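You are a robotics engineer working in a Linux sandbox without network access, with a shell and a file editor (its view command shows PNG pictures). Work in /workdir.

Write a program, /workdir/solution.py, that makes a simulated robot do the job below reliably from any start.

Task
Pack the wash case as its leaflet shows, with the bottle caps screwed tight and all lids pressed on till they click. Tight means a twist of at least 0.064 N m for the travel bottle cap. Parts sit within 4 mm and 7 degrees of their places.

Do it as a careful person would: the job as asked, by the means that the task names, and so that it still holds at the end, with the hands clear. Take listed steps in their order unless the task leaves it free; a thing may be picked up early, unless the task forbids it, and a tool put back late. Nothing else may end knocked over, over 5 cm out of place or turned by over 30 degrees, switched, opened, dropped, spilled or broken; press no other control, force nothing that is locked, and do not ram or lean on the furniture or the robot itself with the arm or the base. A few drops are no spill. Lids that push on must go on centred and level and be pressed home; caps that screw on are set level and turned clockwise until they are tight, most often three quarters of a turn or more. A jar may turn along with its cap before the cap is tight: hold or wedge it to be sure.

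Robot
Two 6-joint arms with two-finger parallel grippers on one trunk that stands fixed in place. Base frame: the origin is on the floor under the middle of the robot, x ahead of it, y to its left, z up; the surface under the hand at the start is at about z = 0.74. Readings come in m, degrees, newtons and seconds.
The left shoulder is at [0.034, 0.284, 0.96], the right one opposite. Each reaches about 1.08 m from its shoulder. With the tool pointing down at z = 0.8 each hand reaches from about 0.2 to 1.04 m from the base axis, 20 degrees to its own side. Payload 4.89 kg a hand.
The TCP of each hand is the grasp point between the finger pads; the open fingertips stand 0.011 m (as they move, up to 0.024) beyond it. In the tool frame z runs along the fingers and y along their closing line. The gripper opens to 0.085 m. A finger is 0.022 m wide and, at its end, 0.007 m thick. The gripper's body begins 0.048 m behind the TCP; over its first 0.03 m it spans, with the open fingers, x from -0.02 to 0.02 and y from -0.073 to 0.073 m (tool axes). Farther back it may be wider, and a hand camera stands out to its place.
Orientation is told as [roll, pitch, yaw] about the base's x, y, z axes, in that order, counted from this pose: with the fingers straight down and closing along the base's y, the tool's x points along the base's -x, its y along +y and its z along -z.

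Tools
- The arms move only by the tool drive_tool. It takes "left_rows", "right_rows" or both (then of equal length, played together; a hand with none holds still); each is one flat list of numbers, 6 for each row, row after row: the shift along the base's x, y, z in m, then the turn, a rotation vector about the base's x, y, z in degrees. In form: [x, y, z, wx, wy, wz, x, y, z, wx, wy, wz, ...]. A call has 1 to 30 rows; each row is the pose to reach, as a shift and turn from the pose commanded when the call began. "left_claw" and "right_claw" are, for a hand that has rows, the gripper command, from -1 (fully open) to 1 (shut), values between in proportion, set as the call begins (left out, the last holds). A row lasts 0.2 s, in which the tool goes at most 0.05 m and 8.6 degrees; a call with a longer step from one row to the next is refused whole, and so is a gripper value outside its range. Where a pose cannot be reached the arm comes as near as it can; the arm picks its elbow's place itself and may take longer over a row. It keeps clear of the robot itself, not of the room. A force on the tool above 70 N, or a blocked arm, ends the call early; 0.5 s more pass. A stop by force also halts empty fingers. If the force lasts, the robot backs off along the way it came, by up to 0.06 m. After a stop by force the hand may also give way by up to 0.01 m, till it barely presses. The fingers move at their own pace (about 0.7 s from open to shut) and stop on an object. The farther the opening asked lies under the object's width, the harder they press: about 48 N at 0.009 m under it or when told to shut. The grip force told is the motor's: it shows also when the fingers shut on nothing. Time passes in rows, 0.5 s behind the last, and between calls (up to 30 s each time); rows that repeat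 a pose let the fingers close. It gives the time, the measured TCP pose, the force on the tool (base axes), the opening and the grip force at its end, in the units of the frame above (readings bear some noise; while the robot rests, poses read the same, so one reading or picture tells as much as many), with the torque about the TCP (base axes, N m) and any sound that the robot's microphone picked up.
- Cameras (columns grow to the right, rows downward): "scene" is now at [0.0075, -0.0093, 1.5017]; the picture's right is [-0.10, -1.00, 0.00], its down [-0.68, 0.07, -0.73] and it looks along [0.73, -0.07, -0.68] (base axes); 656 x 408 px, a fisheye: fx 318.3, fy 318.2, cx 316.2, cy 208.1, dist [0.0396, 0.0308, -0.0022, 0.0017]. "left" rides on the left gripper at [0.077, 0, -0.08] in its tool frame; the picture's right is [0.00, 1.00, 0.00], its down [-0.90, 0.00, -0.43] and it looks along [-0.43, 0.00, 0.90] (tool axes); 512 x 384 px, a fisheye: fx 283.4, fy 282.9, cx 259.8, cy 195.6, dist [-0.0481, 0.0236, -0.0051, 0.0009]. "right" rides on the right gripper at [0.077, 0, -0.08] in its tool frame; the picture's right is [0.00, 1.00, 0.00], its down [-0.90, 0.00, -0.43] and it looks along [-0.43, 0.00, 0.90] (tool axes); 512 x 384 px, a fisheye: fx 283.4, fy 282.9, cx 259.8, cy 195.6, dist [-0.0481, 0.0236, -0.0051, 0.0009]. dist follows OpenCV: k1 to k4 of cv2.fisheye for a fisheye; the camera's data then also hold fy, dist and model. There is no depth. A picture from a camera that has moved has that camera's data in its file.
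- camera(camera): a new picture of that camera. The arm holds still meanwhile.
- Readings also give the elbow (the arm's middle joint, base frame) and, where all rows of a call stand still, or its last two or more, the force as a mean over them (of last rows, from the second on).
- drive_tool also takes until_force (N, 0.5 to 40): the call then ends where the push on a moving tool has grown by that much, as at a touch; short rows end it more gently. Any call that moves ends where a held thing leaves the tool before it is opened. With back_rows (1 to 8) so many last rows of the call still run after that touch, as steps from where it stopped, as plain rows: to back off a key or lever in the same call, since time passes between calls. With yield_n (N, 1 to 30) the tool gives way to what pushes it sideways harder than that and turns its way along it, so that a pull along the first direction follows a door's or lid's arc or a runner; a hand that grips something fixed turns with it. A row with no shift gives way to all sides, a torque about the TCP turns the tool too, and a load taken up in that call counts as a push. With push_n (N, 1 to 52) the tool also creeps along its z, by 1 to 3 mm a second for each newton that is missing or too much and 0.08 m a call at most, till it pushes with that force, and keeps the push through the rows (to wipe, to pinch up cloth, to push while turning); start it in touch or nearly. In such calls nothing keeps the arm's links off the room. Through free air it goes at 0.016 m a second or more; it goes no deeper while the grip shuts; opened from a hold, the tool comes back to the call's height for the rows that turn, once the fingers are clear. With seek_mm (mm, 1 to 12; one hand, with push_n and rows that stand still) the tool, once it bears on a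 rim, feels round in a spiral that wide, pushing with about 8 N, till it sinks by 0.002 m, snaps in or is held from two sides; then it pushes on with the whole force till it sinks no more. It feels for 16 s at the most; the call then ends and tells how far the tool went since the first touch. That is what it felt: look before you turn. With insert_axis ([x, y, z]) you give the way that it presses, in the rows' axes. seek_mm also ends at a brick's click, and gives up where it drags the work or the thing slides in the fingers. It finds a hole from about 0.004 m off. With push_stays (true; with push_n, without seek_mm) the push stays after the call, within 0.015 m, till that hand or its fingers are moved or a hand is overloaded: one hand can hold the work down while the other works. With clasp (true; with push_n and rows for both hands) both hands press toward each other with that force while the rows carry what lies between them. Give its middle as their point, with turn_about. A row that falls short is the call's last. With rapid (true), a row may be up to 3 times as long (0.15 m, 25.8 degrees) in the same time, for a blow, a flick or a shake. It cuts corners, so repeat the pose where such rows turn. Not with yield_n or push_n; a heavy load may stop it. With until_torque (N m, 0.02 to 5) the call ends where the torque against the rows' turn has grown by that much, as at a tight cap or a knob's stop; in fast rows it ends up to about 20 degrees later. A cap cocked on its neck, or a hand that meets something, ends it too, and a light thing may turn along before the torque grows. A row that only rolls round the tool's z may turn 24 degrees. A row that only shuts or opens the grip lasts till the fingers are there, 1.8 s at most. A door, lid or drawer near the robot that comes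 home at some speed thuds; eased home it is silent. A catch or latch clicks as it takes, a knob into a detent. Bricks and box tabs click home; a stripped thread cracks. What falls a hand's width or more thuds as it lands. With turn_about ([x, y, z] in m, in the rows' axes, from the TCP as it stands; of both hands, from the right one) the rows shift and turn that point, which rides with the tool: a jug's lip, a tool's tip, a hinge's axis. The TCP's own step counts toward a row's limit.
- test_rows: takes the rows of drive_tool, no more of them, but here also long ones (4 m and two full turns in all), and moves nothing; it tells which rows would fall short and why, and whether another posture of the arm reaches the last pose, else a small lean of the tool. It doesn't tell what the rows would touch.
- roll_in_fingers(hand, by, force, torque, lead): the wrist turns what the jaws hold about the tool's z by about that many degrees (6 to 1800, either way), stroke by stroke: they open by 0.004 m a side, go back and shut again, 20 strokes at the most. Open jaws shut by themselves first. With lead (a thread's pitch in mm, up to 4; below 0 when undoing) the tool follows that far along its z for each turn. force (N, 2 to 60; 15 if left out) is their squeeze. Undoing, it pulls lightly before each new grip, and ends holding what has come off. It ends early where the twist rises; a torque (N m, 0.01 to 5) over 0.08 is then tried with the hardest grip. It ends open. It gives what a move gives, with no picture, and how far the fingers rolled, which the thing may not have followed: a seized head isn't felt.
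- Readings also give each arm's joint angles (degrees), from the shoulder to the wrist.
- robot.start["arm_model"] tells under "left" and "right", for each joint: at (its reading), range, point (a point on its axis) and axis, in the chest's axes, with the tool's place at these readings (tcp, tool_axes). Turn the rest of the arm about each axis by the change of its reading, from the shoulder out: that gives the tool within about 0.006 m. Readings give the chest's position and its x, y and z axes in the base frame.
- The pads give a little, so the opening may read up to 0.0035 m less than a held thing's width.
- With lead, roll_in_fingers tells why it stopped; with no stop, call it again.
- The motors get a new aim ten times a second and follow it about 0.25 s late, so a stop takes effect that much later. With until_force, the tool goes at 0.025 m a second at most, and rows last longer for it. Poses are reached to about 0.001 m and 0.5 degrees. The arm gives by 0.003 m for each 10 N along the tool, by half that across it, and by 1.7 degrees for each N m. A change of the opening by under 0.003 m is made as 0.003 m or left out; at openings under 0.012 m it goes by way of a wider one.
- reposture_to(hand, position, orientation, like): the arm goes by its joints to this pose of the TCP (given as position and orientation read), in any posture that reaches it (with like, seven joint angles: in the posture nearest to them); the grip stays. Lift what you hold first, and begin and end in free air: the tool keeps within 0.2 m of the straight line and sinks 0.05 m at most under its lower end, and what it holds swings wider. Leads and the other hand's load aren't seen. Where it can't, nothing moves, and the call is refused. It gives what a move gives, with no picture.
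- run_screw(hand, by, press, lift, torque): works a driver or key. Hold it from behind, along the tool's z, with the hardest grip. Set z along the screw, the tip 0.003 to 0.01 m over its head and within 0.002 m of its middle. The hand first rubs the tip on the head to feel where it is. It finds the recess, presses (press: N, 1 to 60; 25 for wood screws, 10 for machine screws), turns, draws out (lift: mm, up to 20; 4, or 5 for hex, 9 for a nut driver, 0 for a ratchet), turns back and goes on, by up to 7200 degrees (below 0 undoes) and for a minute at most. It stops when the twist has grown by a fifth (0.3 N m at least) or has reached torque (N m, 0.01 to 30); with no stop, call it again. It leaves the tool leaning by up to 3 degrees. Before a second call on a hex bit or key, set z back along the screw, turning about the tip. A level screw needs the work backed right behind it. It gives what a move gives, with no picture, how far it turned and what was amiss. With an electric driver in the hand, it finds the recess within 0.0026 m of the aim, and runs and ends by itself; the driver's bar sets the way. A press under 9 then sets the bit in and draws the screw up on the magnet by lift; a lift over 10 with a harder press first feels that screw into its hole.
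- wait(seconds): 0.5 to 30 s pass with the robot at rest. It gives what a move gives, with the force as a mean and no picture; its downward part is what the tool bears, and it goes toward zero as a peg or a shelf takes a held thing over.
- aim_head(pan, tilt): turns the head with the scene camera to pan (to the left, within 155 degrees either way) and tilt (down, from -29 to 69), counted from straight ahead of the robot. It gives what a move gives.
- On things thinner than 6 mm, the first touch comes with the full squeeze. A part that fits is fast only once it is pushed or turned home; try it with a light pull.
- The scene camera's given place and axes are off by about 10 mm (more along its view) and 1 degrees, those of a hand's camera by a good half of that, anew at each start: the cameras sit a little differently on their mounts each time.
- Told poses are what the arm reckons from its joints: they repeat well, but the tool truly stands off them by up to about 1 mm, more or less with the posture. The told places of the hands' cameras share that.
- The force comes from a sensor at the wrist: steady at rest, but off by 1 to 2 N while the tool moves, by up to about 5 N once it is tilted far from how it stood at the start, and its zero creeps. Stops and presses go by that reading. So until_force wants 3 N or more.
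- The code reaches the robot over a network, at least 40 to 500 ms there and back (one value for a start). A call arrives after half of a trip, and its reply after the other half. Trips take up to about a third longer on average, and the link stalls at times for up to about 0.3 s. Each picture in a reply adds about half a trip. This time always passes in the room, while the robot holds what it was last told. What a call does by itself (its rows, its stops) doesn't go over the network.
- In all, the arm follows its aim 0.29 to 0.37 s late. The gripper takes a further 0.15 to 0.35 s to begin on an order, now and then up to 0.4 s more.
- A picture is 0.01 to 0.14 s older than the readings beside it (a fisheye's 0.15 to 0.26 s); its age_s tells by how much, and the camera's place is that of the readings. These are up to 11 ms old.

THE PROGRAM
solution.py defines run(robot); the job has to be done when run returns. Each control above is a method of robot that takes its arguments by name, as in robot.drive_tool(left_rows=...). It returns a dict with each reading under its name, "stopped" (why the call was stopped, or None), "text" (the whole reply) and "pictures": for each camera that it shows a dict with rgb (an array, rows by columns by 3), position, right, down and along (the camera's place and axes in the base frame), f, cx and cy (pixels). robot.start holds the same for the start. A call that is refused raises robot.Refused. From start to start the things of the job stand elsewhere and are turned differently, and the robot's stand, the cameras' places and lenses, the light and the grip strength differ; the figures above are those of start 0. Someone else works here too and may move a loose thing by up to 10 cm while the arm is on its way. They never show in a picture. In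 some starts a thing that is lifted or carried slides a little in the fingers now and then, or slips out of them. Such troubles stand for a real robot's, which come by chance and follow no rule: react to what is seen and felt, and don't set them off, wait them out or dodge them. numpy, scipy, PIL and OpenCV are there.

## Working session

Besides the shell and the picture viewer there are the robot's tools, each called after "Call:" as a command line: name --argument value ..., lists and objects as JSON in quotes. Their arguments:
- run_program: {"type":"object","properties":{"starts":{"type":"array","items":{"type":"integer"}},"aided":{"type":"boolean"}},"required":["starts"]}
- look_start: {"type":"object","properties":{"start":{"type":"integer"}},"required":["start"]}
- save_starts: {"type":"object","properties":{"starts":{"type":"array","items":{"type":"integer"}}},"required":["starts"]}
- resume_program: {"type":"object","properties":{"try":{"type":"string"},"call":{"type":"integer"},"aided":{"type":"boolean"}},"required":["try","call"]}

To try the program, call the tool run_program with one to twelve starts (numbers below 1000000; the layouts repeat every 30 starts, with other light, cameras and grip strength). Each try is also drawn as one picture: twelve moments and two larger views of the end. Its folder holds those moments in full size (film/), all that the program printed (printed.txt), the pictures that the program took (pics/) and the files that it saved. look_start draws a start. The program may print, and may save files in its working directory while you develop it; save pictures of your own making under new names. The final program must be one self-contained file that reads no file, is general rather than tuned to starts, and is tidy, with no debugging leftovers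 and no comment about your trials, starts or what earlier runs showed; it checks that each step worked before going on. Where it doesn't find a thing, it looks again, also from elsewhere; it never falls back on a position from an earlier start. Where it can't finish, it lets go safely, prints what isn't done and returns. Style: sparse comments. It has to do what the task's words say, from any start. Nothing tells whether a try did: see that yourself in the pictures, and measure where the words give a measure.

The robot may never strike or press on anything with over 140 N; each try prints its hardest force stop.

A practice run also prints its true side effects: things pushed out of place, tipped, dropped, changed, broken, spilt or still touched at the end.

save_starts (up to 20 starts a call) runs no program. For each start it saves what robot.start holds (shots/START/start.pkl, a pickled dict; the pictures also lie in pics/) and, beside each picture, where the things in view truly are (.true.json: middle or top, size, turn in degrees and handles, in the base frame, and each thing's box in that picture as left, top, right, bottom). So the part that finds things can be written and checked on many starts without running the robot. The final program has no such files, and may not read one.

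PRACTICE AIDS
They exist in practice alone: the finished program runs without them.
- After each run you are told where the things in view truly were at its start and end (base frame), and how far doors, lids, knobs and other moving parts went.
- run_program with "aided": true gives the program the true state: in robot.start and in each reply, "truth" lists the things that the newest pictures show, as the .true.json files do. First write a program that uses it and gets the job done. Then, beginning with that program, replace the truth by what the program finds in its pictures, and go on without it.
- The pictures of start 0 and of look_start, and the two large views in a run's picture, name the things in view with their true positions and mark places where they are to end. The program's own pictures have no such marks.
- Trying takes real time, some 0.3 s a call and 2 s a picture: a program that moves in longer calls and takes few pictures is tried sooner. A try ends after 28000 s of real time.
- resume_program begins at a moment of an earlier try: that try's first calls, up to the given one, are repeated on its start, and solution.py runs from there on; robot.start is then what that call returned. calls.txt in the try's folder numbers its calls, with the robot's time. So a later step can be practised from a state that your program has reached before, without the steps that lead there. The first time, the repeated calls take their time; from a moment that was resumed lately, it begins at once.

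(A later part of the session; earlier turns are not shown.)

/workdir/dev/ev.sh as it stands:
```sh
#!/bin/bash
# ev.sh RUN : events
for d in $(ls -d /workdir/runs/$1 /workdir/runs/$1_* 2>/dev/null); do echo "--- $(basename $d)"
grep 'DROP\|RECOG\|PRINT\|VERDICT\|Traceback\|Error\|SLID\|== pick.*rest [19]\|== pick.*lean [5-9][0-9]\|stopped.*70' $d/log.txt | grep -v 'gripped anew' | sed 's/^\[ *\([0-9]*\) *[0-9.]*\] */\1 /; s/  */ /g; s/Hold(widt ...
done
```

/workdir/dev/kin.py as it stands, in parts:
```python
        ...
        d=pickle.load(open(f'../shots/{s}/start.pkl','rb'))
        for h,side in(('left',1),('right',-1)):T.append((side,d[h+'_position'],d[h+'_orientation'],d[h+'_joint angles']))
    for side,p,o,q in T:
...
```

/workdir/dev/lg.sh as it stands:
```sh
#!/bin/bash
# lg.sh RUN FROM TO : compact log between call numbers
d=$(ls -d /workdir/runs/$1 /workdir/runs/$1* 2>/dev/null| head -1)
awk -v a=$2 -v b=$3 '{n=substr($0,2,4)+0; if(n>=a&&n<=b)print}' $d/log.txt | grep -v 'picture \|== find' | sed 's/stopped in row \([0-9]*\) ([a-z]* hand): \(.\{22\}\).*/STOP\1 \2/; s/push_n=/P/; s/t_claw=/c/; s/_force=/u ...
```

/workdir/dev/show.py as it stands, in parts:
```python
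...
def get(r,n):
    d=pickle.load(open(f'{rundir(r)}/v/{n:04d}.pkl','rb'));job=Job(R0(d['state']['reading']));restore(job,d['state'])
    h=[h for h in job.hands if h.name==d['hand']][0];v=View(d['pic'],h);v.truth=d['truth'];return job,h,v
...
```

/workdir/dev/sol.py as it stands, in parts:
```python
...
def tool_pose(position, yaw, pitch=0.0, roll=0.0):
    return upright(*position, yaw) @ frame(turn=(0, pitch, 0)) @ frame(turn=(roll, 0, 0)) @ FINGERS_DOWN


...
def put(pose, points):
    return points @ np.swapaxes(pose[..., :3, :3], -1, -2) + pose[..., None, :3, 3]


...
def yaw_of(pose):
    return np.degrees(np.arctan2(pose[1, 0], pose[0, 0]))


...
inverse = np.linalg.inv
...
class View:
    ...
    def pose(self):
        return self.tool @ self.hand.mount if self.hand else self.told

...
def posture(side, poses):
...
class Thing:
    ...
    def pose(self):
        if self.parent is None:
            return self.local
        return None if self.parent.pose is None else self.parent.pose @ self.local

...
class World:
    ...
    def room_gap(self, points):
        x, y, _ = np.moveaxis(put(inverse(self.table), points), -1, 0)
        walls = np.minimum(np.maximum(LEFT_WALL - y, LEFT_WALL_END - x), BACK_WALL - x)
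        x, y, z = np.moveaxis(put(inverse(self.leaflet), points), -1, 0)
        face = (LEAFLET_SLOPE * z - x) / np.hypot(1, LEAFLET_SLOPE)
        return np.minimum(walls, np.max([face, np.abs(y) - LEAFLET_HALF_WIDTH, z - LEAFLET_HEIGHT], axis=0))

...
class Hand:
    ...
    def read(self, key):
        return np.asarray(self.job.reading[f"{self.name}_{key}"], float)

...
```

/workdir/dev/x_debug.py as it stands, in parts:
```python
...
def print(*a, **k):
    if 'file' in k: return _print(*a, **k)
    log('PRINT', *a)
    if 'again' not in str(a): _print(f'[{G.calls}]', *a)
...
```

Call:
run_program --starts '[24,25,26,27,28,29,5,20]' --aided true

```text
start 24: the program ran to its end; ended at 1066 s after 444 calls; force stops 0; side effects: case leaflet is still touched; picture: runs/031_start24/film.png
truly, at the start (base frame, m): wash case middle [0.671, -0.365, 0.757], turned -53.0 degrees; shampoo bottle middle [0.954, -0.412, 0.781], turned -19.0 degrees; shower gel bottle middle [0.732, -0.559, 0.781], turned -36.0 degrees; conditioner bottle middle [0.804, -0.054, 0.781], turned -131.0 degrees; day cream pot middle [0.863, -0.175, 0.754], turned -25.0 degrees; night cream pot middle [0.77, -0.188, 0.754], turned -92.0 degrees; toothbrush tube middle [0.826, -0.29, 0.789], turned 36.0 degrees; travel soap dish middle [0.514, -0.479, 0.749], turned 148.0 degrees; guest soap middle [0.534, -0.712, 0.752], turned -38.0 degrees; travel bottle cap middle [1.009, -0.211, 0.75], turned -110.0 degrees; travel bottle cap middle [0.796, -0.491, 0.75], turned 26.0 degrees; travel bottle cap middle [1.018, -0.44, 0.75], turned -127.0 degrees; cream pot lid middle [0.696, -0.145, 0.748], turned 56.0 degrees; cream pot lid middle [0.93, -0.333, 0.748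], turned 153.0 degrees; soap dish lid middle [0.447, -0.582, 0.751], turned -105.0 degrees; wash case lid middle [0.355, -0.763, 0.797], turned 41.0 degrees
truly, at the end (base frame, m): wash case middle [0.671, -0.365, 0.757], turned -53.0 degrees; shampoo bottle middle [0.652, -0.287, 0.789], turned -27.0 degrees; shower gel bottle middle [0.683, -0.327, 0.789], turned -133.0 degrees; conditioner bottle middle [0.715, -0.369, 0.789], turned -139.0 degrees; day cream pot middle [0.863, -0.175, 0.754], turned -25.0 degrees; night cream pot middle [0.77, -0.188, 0.754], turned -92.0 degrees; toothbrush tube middle [0.826, -0.29, 0.789], turned 36.0 degrees; travel soap dish middle [0.514, -0.479, 0.749], turned 148.0 degrees; guest soap middle [0.534, -0.712, 0.752], turned -38.0 degrees; travel bottle cap middle [0.673, -0.26, 0.789], turned -5.0 degrees; travel bottle cap middle [0.796, -0.491, 0.75], turned 26.0 degrees; travel bottle cap middle [1.018, -0.44, 0.75], turned -127.0 degrees; cream pot lid middle [0.696, -0.145, 0.748], turned 56.0 degrees; cream pot lid middle [0.93, -0.333, 0.748], turned 153.0 degrees; soap dish lid middle [0.447, -0.582, 0.751], turned -105.0 degrees; wash case lid middle [0.356, -0.769, 0.797], turned 41.0 degrees
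[441] Stopped: the right hand finds no clear way.
[443] Not done: shampoo bottle's cap, shower gel bottle's cap, conditioner bottle's cap, toothbrush tube, day cream pot, night cream pot, day cream pot's lid, night cream pot's lid, soap dish, soap, soap dish lid, wash case lid.
time 1064.9 calls 443 cpu 86 VERDICT BAD shampoo bottle's cap:[ 20.9  26.3 -39.2] shower gel bottle's cap:[-10.5  67.9 -39.2] conditioner bottle's cap:[-41.9 109.6 -39.2] toothbrush tube:[ 81.4 119.   -5. ] caps []

start 25: the program ran to its end; ended at 2383 s after 993 calls; force stops 0; side effects: none; picture: runs/031_start25/film.png
truly, at the start (base frame, m): wash case middle [0.762, 0.016, 0.757], turned -101.0 degrees; shampoo bottle middle [0.896, -0.091, 0.781], turned -76.0 degrees; shower gel bottle middle [0.923, 0.231, 0.781], turned 66.0 degrees; conditioner bottle middle [0.738, 0.355, 0.781], turned 107.0 degrees; day cream pot middle [0.615, 0.04, 0.754], turned 158.0 degrees; night cream pot middle [0.856, 0.27, 0.754], turned 6.0 degrees; toothbrush tube middle [0.797, 0.33, 0.789], turned -5.0 degrees; travel soap dish middle [0.663, -0.183, 0.749], turned -23.0 degrees; guest soap middle [0.9, -0.181, 0.752], turned -49.0 degrees; travel bottle cap middle [0.7, 0.255, 0.75], turned -42.0 degrees; travel bottle cap middle [0.634, 0.178, 0.75], turned -83.0 degrees; travel bottle cap middle [0.647, 0.341, 0.75], turned -53.0 degrees; cream pot lid middle [0.903, 0.111, 0.748], turned 63.0 degrees; cream pot lid middle [0.94, 0.366, 0.748], turned -16.0 degrees; soap dish lid middle [0.689, -0.367, 0.751], turned -78.0 degrees; wash case lid middle [0.874, -0.371, 0.797], turned -118.0 degrees
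truly, at the end (base frame, m): wash case middle [0.762, 0.016, 0.757], turned -101.0 degrees; shampoo bottle middle [0.809, 0.083, 0.789], turned 43.0 degrees; shower gel bottle middle [0.799, 0.031, 0.789], turned -177.0 degrees; conditioner bottle middle [0.788, -0.02, 0.789], turned 153.0 degrees; day cream pot middle [0.747, 0.094, 0.779], turned -75.0 degrees; night cream pot middle [0.735, 0.04, 0.779], turned -159.0 degrees; toothbrush tube middle [0.778, -0.068, 0.794], turned 53.0 degrees; travel soap dish middle [0.722, -0.03, 0.775], turned -101.0 degrees; guest soap middle [0.721, -0.031, 0.783], turned -100.0 degrees; travel bottle cap middle [0.788, -0.02, 0.828], turned -171.0 degrees; travel bottle cap middle [0.809, 0.083, 0.828], turned 79.0 degrees; travel bottle cap middle [0.799, 0.031, 0.828], turned -114.0 degrees; cream pot lid middle [0.747, 0.094, 0.795], turned 29.0 degrees; cream pot lid middle [0.735, 0.04, 0.795], turned -67.0 degrees; soap dish lid middle [0.752, -0.122, 0.769], turned -100.0 degrees; wash case lid middle [0.874, -0.371, 0.797], turned -118.0 degrees
[992] Stopped: the right hand finds no clear way.
[992] the right hand finds no clear way
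[992] Not done: soap dish lid, wash case lid.
time 2381.6 calls 992 cpu 183 VERDICT BAD soap dish lid:[ 30.9 -90.8 -19.8] wash case lid:[ 112. -387.  -24.] caps [540, 541, 540]

start 26: the program ran to its end; ended at 1742 s after 741 calls; force stops 0; side effects: none; picture: runs/031_start26/film.png
truly, at the start (base frame, m): wash case middle [0.795, -0.032, 0.757], turned -91.0 degrees; shampoo bottle middle [0.929, 0.272, 0.781], turned -17.0 degrees; shower gel bottle middle [0.998, 0.372, 0.781], turned -104.0 degrees; conditioner bottle middle [0.931, 0.155, 0.781], turned 178.0 degrees; day cream pot middle [0.776, 0.23, 0.754], turned -153.0 degrees; night cream pot middle [0.695, 0.27, 0.754], turned -94.0 degrees; toothbrush tube middle [0.733, 0.525, 0.789], turned 102.0 degrees; travel soap dish middle [0.667, -0.006, 0.749], turned 76.0 degrees; guest soap middle [0.733, -0.21, 0.752], turned -166.0 degrees; travel bottle cap middle [0.95, 0.465, 0.75], turned 54.0 degrees; travel bottle cap middle [0.846, 0.18, 0.75], turned -179.0 degrees; travel bottle cap middle [0.778, 0.121, 0.75], turned -82.0 degrees; cream pot lid middle [0.698, 0.146, 0.748], turned 176.0 degrees; cream pot lid middle [0.713, 0.4, 0.748], turned -33.0 degrees; soap dish lid middle [0.693, -0.426, 0.751], turned 6.0 degrees; wash case lid middle [0.945, -0.275, 0.797], turned 150.0 degrees
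truly, at the end (base frame, m): 
[740] Stopped: the left hand finds no clear way.
[740] the left hand finds no clear way
[740] Not done: shampoo bottle's cap, shower gel bottle's cap, conditioner bottle's cap, toothbrush tube, day cream pot, night cream pot, day cream pot's lid, night cream pot's lid, soap dish, soap, soap dish lid, wash case lid.
time 1741.2 calls 740 cpu 142

start 27: the program ran to its end; ended at 575 s after 227 calls; force stops 0; side effects: none; picture: runs/031_start27/film.png
truly, at the start (base frame, m): wash case middle [0.815, -0.014, 0.757], turned 86.0 degrees; shampoo bottle middle [0.641, 0.16, 0.781], turned -159.0 degrees; shower gel bottle middle [0.634, 0.096, 0.781], turned -68.0 degrees; conditioner bottle middle [1.02, 0.324, 0.781], turned 54.0 degrees; day cream pot middle [0.721, 0.308, 0.754], turned -63.0 degrees; night cream pot middle [0.802, 0.322, 0.754], turned -72.0 degrees; toothbrush tube middle [0.844, 0.247, 0.789], turned 5.0 degrees; travel soap dish middle [0.663, -0.108, 0.749], turned 56.0 degrees; guest soap middle [0.67, -0.239, 0.752], turned -54.0 degrees; travel bottle cap middle [0.702, 0.129, 0.75], turned -72.0 degrees; travel bottle cap middle [0.785, 0.147, 0.75], turned 145.0 degrees; travel bottle cap middle [0.948, 0.402, 0.75], turned 60.0 degrees; cream pot lid middle [0.627, 0.002, 0.748], turned 127.0 degrees; cream pot lid middle [0.879, 0.301, 0.748], turned 13.0 degrees; soap dish lid middle [0.628, -0.427, 0.751], turned -131.0 degrees; wash case lid middle [0.869, -0.361, 0.797], turned -26.0 degrees
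truly, at the end (base frame, m): wash case middle [0.815, -0.013, 0.757], turned 86.0 degrees; shampoo bottle middle [0.777, -0.086, 0.789], turned -49.0 degrees; shower gel bottle middle [0.782, -0.032, 0.789], turned 148.0 degrees; conditioner bottle middle [0.785, 0.02, 0.789], turned 70.0 degrees; day cream pot middle [0.721, 0.308, 0.754], turned -63.0 degrees; night cream pot middle [0.802, 0.322, 0.754], turned -72.0 degrees; toothbrush tube middle [0.844, 0.247, 0.789], turned 5.0 degrees; travel soap dish middle [0.663, -0.108, 0.749], turned 56.0 degrees; guest soap middle [0.67, -0.239, 0.752], turned -54.0 degrees; travel bottle cap middle [0.659, 0.025, 0.75], turned 48.0 degrees; travel bottle cap middle [0.785, 0.147, 0.75], turned 145.0 degrees; travel bottle cap middle [0.948, 0.402, 0.75], turned 60.0 degrees; cream pot lid middle [0.627, 0.002, 0.748], turned 127.0 degrees; cream pot lid middle [0.879, 0.301, 0.748], turned 13.0 degrees; soap dish lid middle [0.628, -0.427, 0.751], turned -131.0 degrees; wash case lid middle [0.869, -0.361, 0.797], turned -26.0 degrees
[226] Stopped: the left hand finds no clear way.
[226] the left hand finds no clear way
[226] Not done: shampoo bottle's cap, shower gel bottle's cap, conditioner bottle's cap, toothbrush tube, day cream pot, night cream pot, day cream pot's lid, night cream pot's lid, soap dish, soap, soap dish lid, wash case lid.
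time 573.4 calls 226 cpu 40 VERDICT BAD shampoo bottle's cap:[-118.6  109.8  -78.3] shower gel bottle's cap:[-122.2   57.8  -78.3] conditioner bottle's cap:[-125.9    5.7  -78.3] toothbrush tube:[ 55.7 178.5  -5. ] caps []

start 28: the program ran to its end; ended at 487 s after 238 calls; force stops 0; side effects: none; picture: runs/031_start28/film.png
truly, at the start (base frame, m): wash case middle [0.82, -0.036, 0.757], turned -4.0 degrees; shampoo bottle middle [0.665, 0.263, 0.781], turned 87.0 degrees; shower gel bottle middle [0.709, 0.163, 0.781], turned 104.0 degrees; conditioner bottle middle [0.81, 0.223, 0.781], turned 130.0 degrees; day cream pot middle [0.843, 0.405, 0.754], turned -163.0 degrees; night cream pot middle [0.746, 0.311, 0.754], turned -113.0 degrees; toothbrush tube middle [0.654, 0.346, 0.789], turned 178.0 degrees; travel soap dish middle [0.697, -0.241, 0.749], turned -105.0 degrees; guest soap middle [0.891, -0.285, 0.752], turned 127.0 degrees; travel bottle cap middle [0.937, 0.274, 0.75], turned 176.0 degrees; travel bottle cap middle [0.826, 0.288, 0.75], turned 69.0 degrees; travel bottle cap middle [0.723, 0.388, 0.75], turned 78.0 degrees; cream pot lid middle [0.685, 0.096, 0.748], turned 91.0 degrees; cream pot lid middle [0.897, 0.123, 0.748], turned -61.0 degrees; soap dish lid middle [0.722, -0.514, 0.751], turned -98.0 degrees; wash case lid middle [0.902, -0.445, 0.797], turned -12.0 degrees
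truly, at the end (base frame, m): wash case middle [0.819, -0.036, 0.757], turned -4.0 degrees; shampoo bottle middle [0.747, 0.001, 0.789], turned 85.0 degrees; shower gel bottle middle [0.798, -0.002, 0.789], turned 101.0 degrees; conditioner bottle middle [0.852, -0.006, 0.789], turned -33.0 degrees; day cream pot middle [0.843, 0.405, 0.754], turned -163.0 degrees; night cream pot middle [0.746, 0.311, 0.754], turned -113.0 degrees; toothbrush tube middle [0.654, 0.346, 0.789], turned 178.0 degrees; travel soap dish middle [0.697, -0.241, 0.749], turned -105.0 degrees; guest soap middle [0.891, -0.285, 0.752], turned 127.0 degrees; travel bottle cap middle [0.752, 0.207, 0.755], turned 130.0 degrees; travel bottle cap middle [0.826, 0.288, 0.75], turned 69.0 degrees; travel bottle cap middle [0.723, 0.388, 0.75], turned 78.0 degrees; cream pot lid middle [0.685, 0.096, 0.748], turned 91.0 degrees; cream pot lid middle [0.897, 0.123, 0.748], turned -61.0 degrees; soap dish lid middle [0.722, -0.514, 0.751], turned -98.0 degrees; wash case lid middle [0.902, -0.445, 0.797], turned -12.0 degrees
[236] Stopped: the left hand finds no clear way.
[237] Not done: shampoo bottle's cap, shower gel bottle's cap, conditioner bottle's cap, toothbrush tube, day cream pot, night cream pot, day cream pot's lid, night cream pot's lid, soap dish, soap, soap dish lid, wash case lid.
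time 487.3 calls 237 cpu 33 VERDICT BAD shampoo bottle's cap:[  4.8 205.6 -73.3] shower gel bottle's cap:[-47.2 209.2 -73.3] conditioner bottle's cap:[-99.3 212.9 -73.3] toothbrush tube:[-246.5  355.3   -5. ] caps []

start 29: the program ran to its end; ended at 1067 s after 462 calls; force stops 0; side effects: none; picture: runs/031_start29/film.png
truly, at the start (base frame, m): wash case middle [0.778, 0.144, 0.757], turned -171.0 degrees; shampoo bottle middle [0.832, 0.001, 0.781], turned -110.0 degrees; shower gel bottle middle [0.825, 0.379, 0.781], turned -177.0 degrees; conditioner bottle middle [0.731, 0.294, 0.781], turned -11.0 degrees; day cream pot middle [0.85, 0.489, 0.754], turned -99.0 degrees; night cream pot middle [0.611, 0.31, 0.754], turned -59.0 degrees; toothbrush tube middle [0.92, 0.283, 0.789], turned -93.0 degrees; travel soap dish middle [0.649, -0.193, 0.749], turned 161.0 degrees; guest soap middle [0.796, -0.073, 0.752], turned -114.0 degrees; travel bottle cap middle [0.904, 0.004, 0.75], turned 139.0 degrees; travel bottle cap middle [0.611, 0.25, 0.75], turned 96.0 degrees; travel bottle cap middle [0.843, 0.293, 0.75], turned -163.0 degrees; cream pot lid middle [0.68, -0.055, 0.748], turned -86.0 degrees; cream pot lid middle [0.708, 0.506, 0.748], turned 24.0 degrees; soap dish lid middle [0.647, -0.297, 0.751], turned -44.0 degrees; wash case lid middle [0.874, -0.254, 0.797], turned 154.0 degrees
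truly, at the end (base frame, m): wash case middle [0.779, 0.144, 0.757], turned -170.0 degrees; conditioner bottle middle [0.756, 0.107, 0.789], turned 121.0 degrees; toothbrush tube middle [0.708, 0.099, 0.794], turned -133.0 degrees; travel soap dish middle [0.649, -0.193, 0.749], turned 161.0 degrees; guest soap middle [0.796, -0.073, 0.752], turned -114.0 degrees; travel bottle cap middle [0.756, 0.107, 0.828], turned 143.0 degrees; travel bottle cap middle [0.807, 0.116, 0.828], turned 19.0 degrees; travel bottle cap middle [0.859, 0.125, 0.828], turned 29.0 degrees; cream pot lid middle [0.781, 0.187, 0.794], turned -102.0 degrees; cream pot lid middle [0.847, 0.188, 0.795], turned 140.0 degrees; soap dish lid middle [0.647, -0.297, 0.751], turned -44.0 degrees; wash case lid middle [0.874, -0.254, 0.797], turned 154.0 degrees; wash case leaflet middle [1.061, 0.12, 0.873], turned -90.0 degrees
[461] Stopped: the left hand finds no clear way.
[461] the left hand finds no clear way
[461] Not done: night cream pot's lid, soap dish, soap, soap dish lid, wash case lid.
time 1065.4 calls 461 cpu 54 VERDICT BAD night cream pot's lid:[-11.4   9.1  -1.1] soap dish:[ -71.3 -358.2  -26.2] soap:[  75.7 -238.2  -31. ] soap dish lid:[ -73.3 -462.2  -37.8] caps [540, 540, 540]

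start 5: the program ran to its end; ended at 328 s after 168 calls; force stops 0; side effects: none; picture: runs/031_start5/film.png
truly, at the start (base frame, m): wash case middle [0.788, 0.103, 0.757], turned -175.0 degrees; shampoo bottle middle [0.905, -0.052, 0.781], turned -89.0 degrees; shower gel bottle middle [0.748, 0.427, 0.781], turned -31.0 degrees; conditioner bottle middle [0.885, 0.353, 0.781], turned -104.0 degrees; day cream pot middle [0.891, 0.235, 0.754], turned -36.0 degrees; night cream pot middle [0.993, 0.297, 0.754], turned -168.0 degrees; toothbrush tube middle [0.829, 0.336, 0.789], turned 124.0 degrees; travel soap dish middle [0.669, -0.092, 0.749], turned -127.0 degrees; guest soap middle [0.848, -0.145, 0.752], turned -167.0 degrees; travel bottle cap middle [0.842, -0.053, 0.75], turned 27.0 degrees; travel bottle cap middle [0.71, 0.345, 0.75], turned -116.0 degrees; travel bottle cap middle [0.823, 0.255, 0.75], turned 27.0 degrees; cream pot lid middle [0.674, 0.265, 0.748], turned -154.0 degrees; cream pot lid middle [0.613, 0.134, 0.748], turned -173.0 degrees; soap dish lid middle [0.687, -0.358, 0.751], turned 148.0 degrees; wash case lid middle [0.954, -0.389, 0.797], turned -91.0 degrees
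truly, at the end (base frame, m): wash case middle [0.787, 0.103, 0.757], turned -175.0 degrees; shampoo bottle middle [0.863, 0.077, 0.789], turned -136.0 degrees; shower gel bottle middle [0.812, 0.072, 0.789], turned -97.0 degrees; conditioner bottle middle [0.761, 0.069, 0.789], turned 131.0 degrees; day cream pot middle [0.891, 0.235, 0.754], turned -36.0 degrees; night cream pot middle [0.993, 0.297, 0.754], turned -168.0 degrees; toothbrush tube middle [0.829, 0.336, 0.789], turned 124.0 degrees; travel soap dish middle [0.669, -0.092, 0.749], turned -127.0 degrees; guest soap middle [0.848, -0.145, 0.752], turned -167.0 degrees; travel bottle cap middle [0.842, -0.053, 0.75], turned 27.0 degrees; travel bottle cap middle [0.781, 0.22, 0.75], turned -52.0 degrees; travel bottle cap middle [0.823, 0.255, 0.75], turned 27.0 degrees; cream pot lid middle [0.674, 0.265, 0.748], turned -154.0 degrees; cream pot lid middle [0.613, 0.134, 0.748], turned -173.0 degrees; soap dish lid middle [0.687, -0.358, 0.751], turned 148.0 degrees; wash case lid middle [0.954, -0.389, 0.797], turned -91.0 degrees
[166] Stopped: the left hand finds no clear way.
[167] Not done: shampoo bottle's cap, shower gel bottle's cap, conditioner bottle's cap, toothbrush tube, day cream pot, night cream pot, day cream pot's lid, night cream pot's lid, soap dish, soap, soap dish lid, wash case lid.
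time 327.5 calls 167 cpu 22 VERDICT BAD shampoo bottle's cap:[ -21.7 -130.3  -78.2] shower gel bottle's cap:[  30.2 -125.7  -78.2] conditioner bottle's cap:[  82.2 -121.2  -78.2] toothbrush tube:[118.3 272.1  -5. ] caps []

start 20: the program ran to its end; ended at 285 s after 128 calls; force stops 0; side effects: none; picture: runs/031_start20/film.png
truly, at the start (base frame, m): wash case middle [0.809, -0.031, 0.757], turned -179.0 degrees; shampoo bottle middle [0.901, 0.105, 0.781], turned 41.0 degrees; shower gel bottle middle [1.084, 0.382, 0.781], turned -116.0 degrees; conditioner bottle middle [0.853, 0.454, 0.781], turned 147.0 degrees; day cream pot middle [0.792, 0.569, 0.754], turned -132.0 degrees; night cream pot middle [0.952, 0.388, 0.754], turned -93.0 degrees; toothbrush tube middle [0.663, 0.347, 0.789], turned -81.0 degrees; travel soap dish middle [0.627, -0.061, 0.749], turned -125.0 degrees; guest soap middle [0.636, -0.184, 0.752], turned 158.0 degrees; travel bottle cap middle [0.846, 0.267, 0.75], turned 39.0 degrees; travel bottle cap middle [0.762, 0.363, 0.75], turned -46.0 degrees; travel bottle cap middle [0.727, 0.188, 0.75], turned -33.0 degrees; cream pot lid middle [0.619, 0.232, 0.748], turned -14.0 degrees; cream pot lid middle [0.648, 0.105, 0.748], turned -92.0 degrees; soap dish lid middle [0.727, -0.328, 0.751], turned 72.0 degrees; wash case lid middle [0.913, -0.258, 0.797], turned -114.0 degrees
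truly, at the end (base frame, m): wash case middle [0.809, -0.031, 0.757], turned -180.0 degrees; shampoo bottle middle [0.884, -0.062, 0.789], turned 31.0 degrees; shower gel bottle middle [1.084, 0.382, 0.781], turned -116.0 degrees; conditioner bottle middle [0.853, 0.454, 0.781], turned 147.0 degrees; day cream pot middle [0.792, 0.569, 0.754], turned -132.0 degrees; night cream pot middle [0.952, 0.388, 0.754], turned -93.0 degrees; toothbrush tube middle [0.663, 0.347, 0.789], turned -81.0 degrees; travel soap dish middle [0.627, -0.061, 0.749], turned -125.0 degrees; guest soap middle [0.636, -0.184, 0.752], turned 158.0 degrees; travel bottle cap middle [0.846, 0.267, 0.75], turned 39.0 degrees; travel bottle cap middle [0.762, 0.363, 0.75], turned -46.0 degrees; travel bottle cap middle [0.727, 0.188, 0.75], turned -33.0 degrees; cream pot lid middle [0.619, 0.232, 0.748], turned -14.0 degrees; cream pot lid middle [0.648, 0.105, 0.748], turned -92.0 degrees; soap dish lid middle [0.727, -0.328, 0.751], turned 72.0 degrees; wash case lid middle [0.913, -0.258, 0.797], turned -114.0 degrees
[126] Stopped: the shower gel bottle cannot be gripped where it is.
[127] Not done: shower gel bottle, conditioner bottle, shampoo bottle's cap, shower gel bottle's cap, conditioner bottle's cap, toothbrush tube, day cream pot, night cream pot, day cream pot's lid, night cream pot's lid, soap dish, soap, soap dish lid, wash case lid.
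time 284.4 calls 127 cpu 35 VERDICT BAD shower gel bottle:[252.9 445.3  -8.5] conditioner bottle:[ 74.1 517.3  -8.5] shampoo bottle's cap:[-156.2  251.3  -78.3] shower gel bottle's cap:[-104.1  251.3  -78.3] caps []
```

```bash
cd /workdir/dev; sed -i 's/| cut -c1-150 |/| grep -v "R True 4 lean 0 .* False t 0$" | cut -c1-110 |/' ev.sh; ./ev.sh 031 | sed 's/ hand finds no clear way/ NOWAY/g; s/\(| [0-9]* [a-z]* NOWAY \)\{2,\}/| NOWAY* /g; s/ err \[[^]]*\]//g; s/| [0-9]* PRINT Not done.*//'
```

```text
--- 031_start20
39 DROP shampoo bottle height 46 | 59 R True 4 lean 0 True t 0 | 115 shower gel bottle cannot be gripped where it is | 118 shower gel bottle cannot be gripped where it is | 120 shower gel bottle cannot be gripped where it is | 122 shower gel bottle cannot be gripped where it is | 124 shower gel bottle cannot be gripped where it is | 126 PRINT Stopped: the shower gel bottle cannot be gripped where it is. 
--- 031_start24
62 DROP shower gel bottle height 21 | 81 R True 4 lean 89 False t 90 | 86 fingers met something beside the shower gel bottle | 103 R True 4 lean 90 False t 90 | 108 fingers met something beside the shower gel bottle | 126 R True 4 lean 90 False t 90 | 131 fingers met something beside the shower gel bottle | 148 R True 4 lean 89 False t 90 | 153 fingers met something beside the shower gel bottle | 170 R True 4 lean 90 False t 90 | 170 pick right 36,42 lean 60 rest 0 cost 11.3 
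261 DROP shampoo bottle's cap height 103 | 280 R False 4 t 0 | 288 R False 4 t 0 | 296 R False 4 t 0 | 312 R False 4 t 0 | 320 R False 4 t 0 | 328 R False 4 t 0 | NOWAY* | 382 R False 4 t 90 | 390 R False 4 t 90 | 398 R False 4 t 0 | 414 R False 4 t 0 | 422 R False 4 t 0 | 430 R False 4 t 90 | 441 PRINT Stopped: the right NOWAY. 
--- 031_start25
42 DROP shampoo bottle height 46 | 62 R True 4 lean 90 True t 90 | 62 pick left 36,42 lean 60 rest 0 cost 11.5 
154 DROP conditioner bottle height 45 | 173 R True 4 lean 99 True t 99 | 396 day cream pot has moved 
412 DROP day cream pot height 12 
470 DROP night cream pot height 46 | 489 R True 4 lean 0 True t 0 
557 DROP day cream pot's lid height 64 | 576 R True 4 lean 180 False t 180 | 576 pick left 42,3.5 lean 150 rest 90 cost 41.2 | 589 SLID? [ 0.95 0.01 -1.66] [-0. -4.5 -0.02] | 608 R True 4 lean 90 False t 90 | 608 pick left 42,3.5 lean 60 rest 0 cost 11.3 
716 DROP soap dish height 54 | 735 R True 4 lean 1 True t 0 
811 DROP soap height 13 
865 DROP soap dish lid height 66 | 884 R True 4 lean 152 False t 29 | 884 pick right 80,10 lean 150 rest 90 cost 50.9 | 891 fingers met something beside the soap dish lid | 908 R True 4 lean 152 False t 29 | 908 pick right 80,10 lean 120 rest 90 cost 50.4 | 921 fingers did not take the soap dish lid as meant | 939 R True 4 lean 152 False t 29 | 939 pick right 80,10 lean 120 rest 90 cost 50.3 | 952 fingers did not take the soap dish lid as meant | 970 R True 4 lean 152 False t 29 | 970 pick right 80,10 lean 120 rest 90 cost 50.5 | 983 fingers did not take the soap dish lid as meant | NOWAY* | 992 PRINT Stopped: the right NOWAY. | 992 right NOWAY 
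--- 031_start26
39 DROP shampoo bottle height 33 | 58 R True 4 lean 91 False t 90 | 58 pick left 36,42 lean 90 rest 90 cost 30.0 | 89 R True 4 lean 90 False t 90 | 89 pick left 36,42 lean 90 rest 90 cost 30.0 | 120 R True 4 lean 90 False t 90 | 120 pick left 36,42 lean 90 rest 90 cost 30.0 | 153 R True 4 lean 90 False t 90 | 176 pick left 36,42 lean 90 rest 90 cost 30.2 | 210 R True 4 lean 90 False t 90 | 210 pick left 36,42 lean 90 rest 90 cost 30.1 | 237 R True 4 lean 90 False t 90 | 237 pick left 21,72.5 lean 60 rest 0 cost 15.5 | 245 shampoo bottle has moved | 245 pick left 36,20 lean 60 rest 0 cost 14.6 | 248 PRINT something stands in the way of the shampoo bottle | 248 pick left 21,72.5 lean 60 rest 0 cost 15.5 | 256 shampoo bottle has moved | 256 pick left 36,20 lean 60 rest 0 cost 14.6 | 259 PRINT something stands in the way of the shampoo bottle | 259 pick left 21,72.5 lean 60 rest 0 cost 15.5 | 267 shampoo bottle has moved | 267 pick left 36,20 lean 60 rest 0 cost 17.1 
339 DROP shower gel bottle height 128 | 358 R True 4 lean 89 True t 89 | 358 pick left 36,42 lean 60 rest 0 cost 11.3 | 437 conditioner bottle is not to be found | 454 R True 4 lean 90 False t 90 | 454 pick left 36,42 lean 102 rest 90 cost 30.7 | 467 SLID? [-1.1 -0.2 7.47] [-0. 5.55 0.15] | 486 R True 4 lean 90 False t 90 | 486 pick left 36,42 lean 60 rest 0 cost 12.0 
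532 DROP conditioner bottle height 46 | 552 R True 4 lean 0 True t 0 
643 DROP shampoo bottle's cap height 103 | 663 R False 4 truth None None | 671 R False 4 truth None None | 680 R False 4 truth None None | 691 left hand was stopped on its way | 692 left hand was stopped on its way | 709 R False 4 truth None None | 717 R False 4 truth None None | 726 R False 4 truth None None | 739 R False 2 truth None None | 740 left hand was stopped on its way | NOWAY* | 740 PRINT Stopped: the left NOWAY. | 740 left NOWAY 
--- 031_start27
39 DROP shampoo bottle height 12 
124 DROP conditioner bottle height 11 
180 DROP shampoo bottle's cap height 103 | 200 R False 4 t 0 | 208 R False 4 t 180 | 216 R False 4 t 0 | 224 left hand was stopped on its way | 225 left hand was stopped on its way | 226 left hand was stopped on its way | NOWAY* | 226 PRINT Stopped: the left NOWAY. | 226 left NOWAY 
--- 031_start28
117 DROP shampoo bottle's cap height 33 | 137 R True 4 lean 179 False t 0 | 137 pick left 30,6 lean 150 rest 90 cost 41.1 | 160 R False 0 t 0 | 160 R False 0 t 0 | 160 R False 0 t 0 | 166 left NOWAY | 174 R False 0 t 0 | 174 R False 0 t 0 | 174 R False 0 t 0 | 180 left NOWAY | 188 R False 0 t 0 | 188 R False 0 t 0 | 188 R False 0 t 0 | 194 left NOWAY | 202 R False 0 t 0 | 202 R False 0 t 0 | 202 R False 0 t 0 | 208 left NOWAY | 216 R False 0 t 0 | 216 R False 0 t 0 | 216 R False 0 t 0 | 222 left NOWAY | 230 R False 0 t 0 | 230 R False 0 t 0 | 230 R False 0 t 0 | 236 PRINT Stopped: the left NOWAY. 
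--- 031_start29
64 DROP shower gel bottle height 26 | 121 SLID? [ 5.68 0.04 11.28] [ 0. 0.45 -0. ] | 189 SLID? [-0.26 0.01 -3. ] [-0. -0.15 -0. ] 
301 DROP day cream pot height 11 
355 DROP night cream pot height 11 
447 DROP night cream pot's lid height 64 | 461 left hand was stopped on its way | NOWAY* | 461 PRINT Stopped: the left NOWAY. | 461 left NOWAY 
--- 031_start5
101 shampoo bottle's cap has moved 
115 DROP shampoo bottle's cap height 12 | NOWAY* | 166 PRINT Stopped: the left NOWAY. 
```

```bash
cd /workdir/dev; ./lg.sh 031_start27 219 226 'errs\|fit' | cut -c1-230; grep -h 'stopped in' /workdir/runs/031_start{27,29,26,24}/log.txt | grep -v 'touch\|torque\|grown' | sed 's/.*->//' | cut -c1-330 | head; ./lg.sh 031_start29 455 461 'errs\|fit'; ./lg.sh 031_start5 117 132 'errs\|fit'
```

```text
220 l n11 d[107.7 22.85 23.66] w[-1.48 27.07 -19.65] -> p [740.7 336.4 982.1] o [-0.2 -0.1 -6.9] F [-0.9 0.8 -0.4] T [-0.13, -0.16, -0.01] g35.2/0 
222 l n18 d[-44.95 -96.08 -23.58] w[14.78 -24.91 73.53] -> p [696.4 240.6 959.] o [0.1 -27.1 67.7] F [-1.3 1.3 -0.5] T [-0.13, -0.19, -0.16] g35.2/0 
224 l n16 d[-121.19 238.69 -19.03] w[1.1 -16.01 12.14] -> p [576.6 475. 940.6] o [-17.5 -31. 69.8] F [-1.3 0.6 -0.1] T [-0.08, -0.17, -0.14] g35.2/0 STOP12 the arm was blocked (f
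224 PRINT the left hand was stopped on its way; trying again
225 l n19 d[-156.6 -205. 89.4] w[-3.79 36.87 -62.77] -> p [577.6 459.6 941.5] o [-17.3 -31.2 66.4] F [-1.1 1. 0.] T [-0.12, -0.13, -0.16] g35.2/0 STOP3 the arm was blocked (f
225 PRINT the left hand was stopped on its way; trying again
226 l n19 d[-157.6 -189.6 88.5] w[-2.97 36.83 -59.51] -> p [578.8 441.7 941.8] o [-17. -31.3 57.2] F [-1.6 1.2 0.6] T [-0.18, -0.16, -0.18] g35.2/0 STOP4 the arm was blocked (f
226 PRINT the left hand was stopped on its way; trying again
226 PRINT the left hand finds no clear way; trying again
226 PRINT the left hand finds no clear way; trying again
226 PRINT the left hand finds no clear way; trying again
226 PRINT the left hand finds no clear way; trying again
226 PRINT the left hand finds no clear way; trying again
226 PRINT Stopped: the left hand finds no clear way.
226 == finish
226 PRINT the left hand finds no clear way
226 PRINT Not done: shampoo bottle's cap, shower gel bottle's cap, conditioner bottle's cap, toothbrush tube, day cream pot, night cream pot, day cream pot's lid, night cream pot's lid, soap dish, soa
226 VERDICT BAD shampoo bottle's cap:[-118.6 109.8 -78.3] shower gel bottle's cap:[-122.2 57.8 -78.3] conditioner bottle's cap:[-125.9 5.7 -78.3] toothbrush tube:[55.7 178.5 -5.] caps []
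 p [777.2 -85.3 813.2] o [  0.2   0.3 105.4] F [-0.2  0.3  1. ] T [-0.05, -0.04, 0.01] g35.9/35 stopped in row 19 (left hand): the force on the tool changed by as much as was asked; the commanded pose now lies on the row's line, as far along as the tool got
 p [782.  -34.  813.4] o [   0.     0.  -114.3] F [ 0.2 -0.1  0.7] T [0.01, 0.04, 0.01] g35.5/35 stopped in row 19 (left hand): the force on the tool changed by as much as was asked; the commanded pose now lies on the row's line, as far along as the tool got
 p [784.8  19.8 813.5] o [  0.2  -0.5 -74.2] F [-0.1  0.  -0.3] T [-0.02, -0.04, 0.01] g35.5/35 stopped in row 19 (left hand): the force on the tool changed by as much as was asked; the commanded pose now lies on the row's line, as far along as the tool got
 p [576.6 475.  940.6] o [-17.5 -31.   69.8] F [-1.3  0.6 -0.1] T [-0.08, -0.17, -0.14] g35.2/0 stopped in row 12 (left hand): the arm was blocked (forearm on something outside); the commanded pose is now the measured one
 p [577.6 459.6 941.5] o [-17.3 -31.2  66.4] F [-1.1  1.   0. ] T [-0.12, -0.13, -0.16] g35.2/0 stopped in row 3 (left hand): the arm was blocked (forearm on something outside); the commanded pose is now the measured one
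 p [578.8 441.7 941.8] o [-17.  -31.3  57.2] F [-1.6  1.2  0.6] T [-0.18, -0.16, -0.18] g35.2/0 stopped in row 4 (left hand): the arm was blocked (forearm on something outside); the commanded pose is now the measured one
 p [856.1 124.2 812.6] o [  -0.1    0.5 -110.9] F [ 0.2 -0.1  1.2] T [0.02, 0.02, 0.01] g35.2/28 stopped in row 19 (left hand): the force on the tool changed by as much as was asked; the commanded pose now lies on the row's line, as far along as the tool got
 p [804.4 116.2 813.4] o [ -0.3  -0.2 -20.7] F [ 0.2 -0.4  0.4] T [0.04, 0.02, 0.01] g35.6/28 stopped in row 19 (left hand): the force on the tool changed by as much as was asked; the commanded pose now lies on the row's line, as far along as the tool got
 p [750.2 104.5 825.3] o [  -0.1   -0.8 -140.9] F [ 0.2 -0.7  0.3] T [0.12, 0.02, 0.01] g35.2/27 stopped in row 19 (left hand): the force on the tool changed by as much as was asked; the commanded pose now lies on the row's line, as far along as the tool got
 p [856.8 124.3 852.3] o [  0.1  -0.1 119.3] F [ 0.2 -0.8  0.3] T [0.12, 0.0, -0.01] g30.0/31 stopped in row 7 (left hand): the force on the tool changed by as much as was asked; the commanded pose now lies on the row's line, as far along as the tool got
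455 l n10 d[105.06 -34.72 23.52] w[8.57 25.64 0.05] -> p [799.1 177.4 1058.8] o [0.1 -0.1 -18.3] F [0. -0.4 0.4] T [0.08, -0.02, 0.0] g46.8/0 
457 l n18 d[-63.09 -85.74 -23.51] w[9.53 -27.35 73.55] -> p [735.6 91.5 1035.7] o [0. -27.1 56.8] F [-0.7 -0.6 0.1] T [0.08, -0.14, -0.02] g46.8/0 
459 l n22 d[359.3 418.23 -117.89] w[5.84 -15.08 -30.99] -> p [1095.1 509.3 917.2] o [-7.4 -41.7 29.8] F [-1.4 -1. 0.1] T [0.1, -0.18, 0.02] g46.8/0 
461 l n21 d[-17.78 -18.32 -15.58] w[-12.65 -16.83 32.1] -> p [1095.1 475. 917.3] o [-19. -42. 24.7] F [-0.9 -0.4 -0.6] T [0.05, -0.2, -0.03] g46.8/0 STOP7 the arm was blocked (f
461 PRINT the left hand was stopped on its way; trying again
461 PRINT the left hand finds no clear way; trying again
461 PRINT the left hand finds no clear way; trying again
461 PRINT the left hand finds no clear way; trying again
461 PRINT the left hand finds no clear way; trying again
461 PRINT the left hand finds no clear way; trying again
461 PRINT Stopped: the left hand finds no clear way.
461 == finish
461 PRINT the left hand finds no clear way
461 PRINT Not done: night cream pot's lid, soap dish, soap, soap dish lid, wash case lid.
461 VERDICT BAD night cream pot's lid:[-11.4 9.1 -1.1] soap dish:[-71.3 -358.2 -26.2] soap:[75.7 -238.2 -31.] soap dish lid:[-73.3 -462.2 -37.8] caps [540, 540, 540]
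117 l n2 d[0. 0. 0.] w[0. 0. 0.] -> p [799.1 208.2 789.7] o [-0.1 -0.1 87.1] F [0.1 0.2 -0.9] T [-0.02, 0.0, 0.0] g34.8/0 
117 PRINT the shampoo bottle's cap slipped out of the fingers; trying again
118 l n6 d[0. 0. 101.71] w[-0. -0. 0.] -> p [799.3 208.2 891.3] o [-0.1 -0.1 87.2] F [0. -0.2 -1.1] T [0.02, 0.0, -0.01] g34.8/0 
119 l n22 d[-97.24 37.66 97.99] w[17.19 -26.25 -105.83] -> p [702.4 245.7 989.4] o [0. -26.8 -20.9] F [1.2 0.8 -0.6] T [-0.05, 0.12, -0.09] g34.8/0 
121 l n6 d[-3.02 -8.67 -0.03] w[-0.02 -0.06 4.98] -> p [698.7 237.3 989.3] o [0.1 -26.8 -16.2] F [0.8 1.6 -1.] T [-0.16, 0.06, -0.14] g34.8/0 
123 l n9 d[106.5 -30.55 23.64] w[7.4 25.9 0.06] -> p [805.5 206.4 1012.8] o [0. 0.1 -15.9] F [0.2 0.4 -0.6] T [-0.05, 0.02, 0.0] g34.8/0 
125 l n18 d[-59.7 -87.93 -23.6] w[10.65 -27. 73.5] -> p [745.5 118.5 989.5] o [-0.1 -27.1 59.] F [1.5 1.2 -0.8] T [-0.07, 0.14, 0.03] g34.8/0 
126 PRINT the left hand finds no clear way; trying again
127 l n15 d[-43.73 127.11 -0.06] w[0.02 0.04 -79.98] -> p [702.2 245.4 989.5] o [0.2 -27.2 -21.2] F [0.6 0.8 -0.6] T [-0.06, 0.05, -0.07] g34.8/0 
129 l n6 d[-2.96 -8.58 -0.06] w[-0.03 0.07 5.04] -> p [698.6 237.4 989.5] o [-0.1 -26.8 -15.9] F [0.5 1.7 -0.6] T [-0.17, 0.03, -0.11] g34.8/0 
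131 l n9 d[106.53 -30.58 23.58] w[7.44 25.89 -0.02] -> p [805.5 206.1 1012.6] o [0. 0.2 -15.9] F [0.4 0.2 -0.8] T [-0.02, 0.06, -0.02] g34.8/0 
```

```bash
cd /workdir/dev; cat > /tmp/p.py <<'EOF'
import sys;sys.path.insert(0,'/workdir/dev')
from show import *
for r,n,p,o in(('031_start27',223,[576.6,475.,940.6],[-17.5,-31.,69.8]),('031_start29',460,[1095.1,475.,917.3],[-19.,-42.,24.7])):
    job,h,v=get(r,n);w=job.world
    T=tool_pose(np.array(p)/1e3,*o[::-1]);a=posture(1,T[None])
    print(r,'table',w.table[:2,3],yaw_of(w.table),'bend',a.bend,'wrist',a.wrist,'axis.normal');print(a.joints[0].round(3),w.room_gap(a.joints)[0].round(3));print(put(inverse(w.table),a.joints[0]).round(3))
    a=posture(1,h.pose[None]);print('before: model elbow',a.joints[0,-1],'read',h.read('elbow'),h.read('joint angles'))
EOF
python3 /tmp/p.py; grep 'blocked' /workdir/runs/031_start2[46]/log.txt | sed 's/ F .*stopped//' | cut -c1-220; ./lg.sh 031_start24 436 444 'errs\|fit'
```

```text
031_start27 table [0.876 0.008] 0.14999999999999994 bend [133.123] wrist [46.236] axis.normal
[[0.467 0.388 1.139]
 [0.386 0.367 1.084]
 [0.352 0.497 1.084]
 [0.27  0.475 1.184]
 [0.106 0.432 1.382]] [0.167 0.188 0.058 0.079 0.129]
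[[-0.408  0.381  0.399]
 [-0.489  0.36   0.344]
 [-0.523  0.49   0.344]
 [-0.605  0.469  0.444]
 [-0.769  0.426  0.642]]
before: model elbow [0.247 0.375 1.339] read [0.245 0.368 1.339] [ 13.6  26.9   0.   89.1 120.3 116.7  80.3]
031_start29 table [0.876 0.108] 0.05000000000000006 bend [32.054] wrist [8.787] axis.normal
[[0.923 0.483 1.087]
 [0.853 0.466 1.018]
 [0.823 0.597 1.018]
 [0.699 0.568 1.046]
 [0.45  0.51  1.102]] [0.173 0.19  0.059 0.088 0.145]
[[ 0.047  0.375  0.347]
 [-0.023  0.358  0.278]
 [-0.053  0.489  0.278]
 [-0.177  0.46   0.306]
 [-0.426  0.403  0.362]]
before: model elbow [0.46  0.499 1.078] read [0.462 0.492 1.078] [-11.1  73.9   0.   23.2 139.1  95.2  13.9]
/workdir/runs/031_start24/log.txt:[  86  213.5]   r n19 d[ -0.12  -0.   -81.55] w[0.   0.01 0.43] _force=7 -> p [ 692.2 -593.1  865.3] o [   1.4   65.5 -159.3] in row 8 (right hand): the arm was blocked (forearm on somet
/workdir/runs/031_start24/log.txt:[ 108  273.7]   r n20 d[  0.1    0.04 -79.87] w[-0.06  0.06 10.99] _force=7 -> p [ 689.7 -583.9  886.3] o [  14.4   66.  -165.2] in row 8 (right hand): the arm was blocked (forearm on so
/workdir/runs/031_start24/log.txt:[ 131  336.2]   r n19 d[  0.09   0.05 -81.1 ] w[ 0.04 -0.01  6.45] _force=7 -> p [ 692.  -588.2  880.2] o [   8.9   65.8 -162.4] in row 8 (right hand): the arm was blocked (forearm on so
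/workdir/runs/031_start24/log.txt:[ 153  396.4]   r n19 d[  0.07   0.18 -80.82] w[ 0.04  0.03 -5.04] _force=7 -> p [ 688.5 -592.7  866.4] o [  -3.    65.5 -155.2] in row 11 (right hand): the arm was blocked (forearm on s
/workdir/runs/031_start26/log.txt:[ 691 1610.3]   l n18 d[-154.18  245.15  -11.06] w[  6.26 -14.79 -18.14]  -> p [607.1 511.1 949.7] o [-10.7 -36.4  49.1] in row 14 (left hand): the arm was blocked (forearm on something 
/workdir/runs/031_start26/log.txt:[ 692 1615.1]   l n28 d[ 243.3 -367.2  122.4] w[  16.27    5.85 -143.83]  -> p [610.5 493.8 950.3] o [-10.3 -36.5  41. ] in row 4 (left hand): the arm was blocked (forearm on something o
/workdir/runs/031_start26/log.txt:[ 740 1736.7]   l n17 d[146.76  -0.37  -2.65] w[ 3.37 -7.43 -7.52]  -> p [768.7 513.3 952.8] o [-23.1 -31.4  69.2] in row 11 (left hand): the arm was blocked (forearm on something outsid
436 r n7 d[43.47 2.59 15.92] w[-0.67 11.04 -0.03] -> p [953. -368.1 974.3] o [0.2 -15.9 3.4] F [0.6 0.4 -0.3] T [-0.08, 0.12, 0.01] g34.7/0 
438 r n14 d[5.99 -85.45 -15.85] w[5.83 -9.87 54.78] -> p [958.8 -453.4 958.6] o [0.1 -27.1 58.1] F [-0.6 0.1 -0.4] T [-0.01, -0.09, -0.04] g34.7/0 
440 r n21 d[174.75 74.11 -19.46] w[27.06 -42.3 -57.52] -> p [1125.6 -377.5 945.9] o [12.7 -72.6 14.5] F [0.2 0.3 0.5] T [-0.09, 0.11, 0.01] g34.7/0 right hand out of reach, approached as far as the ar
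441 PRINT Stopped: the right hand finds no clear way.
441 == finish
442 r n30 d[-705.6 107.5 84.1] w[-20.09 70.71 -20.51] -> p [1124.6 -375.7 946.3] o [13.4 -72.9 14.3] F [-0.3 1. 0.2] T [-0.09, 0.05, -0.09] g34.7/0 right hand out of reach, approached as far as the ar
443 r n3 d[-0. -0. -0.] w[0. 0. 0.] -> p [1124.6 -375.7 946.3] o [13.4 -72.8 14.3] F [-0.8 1.2 0.1] T [-0.09, 0.02, -0.15] g34.7/0 
443 PRINT Not done: shampoo bottle's cap, shower gel bottle's cap, conditioner bottle's cap, toothbrush tube, day cream pot, night cream pot, day cream pot's lid, night cream pot's lid, soap dish, soa
443 VERDICT BAD shampoo bottle's cap:[20.9 26.3 -39.2] shower gel bottle's cap:[-10.5 67.9 -39.2] conditioner bottle's cap:[-41.9 109.6 -39.2] toothbrush tube:[81.4 119. -5.] caps []
```

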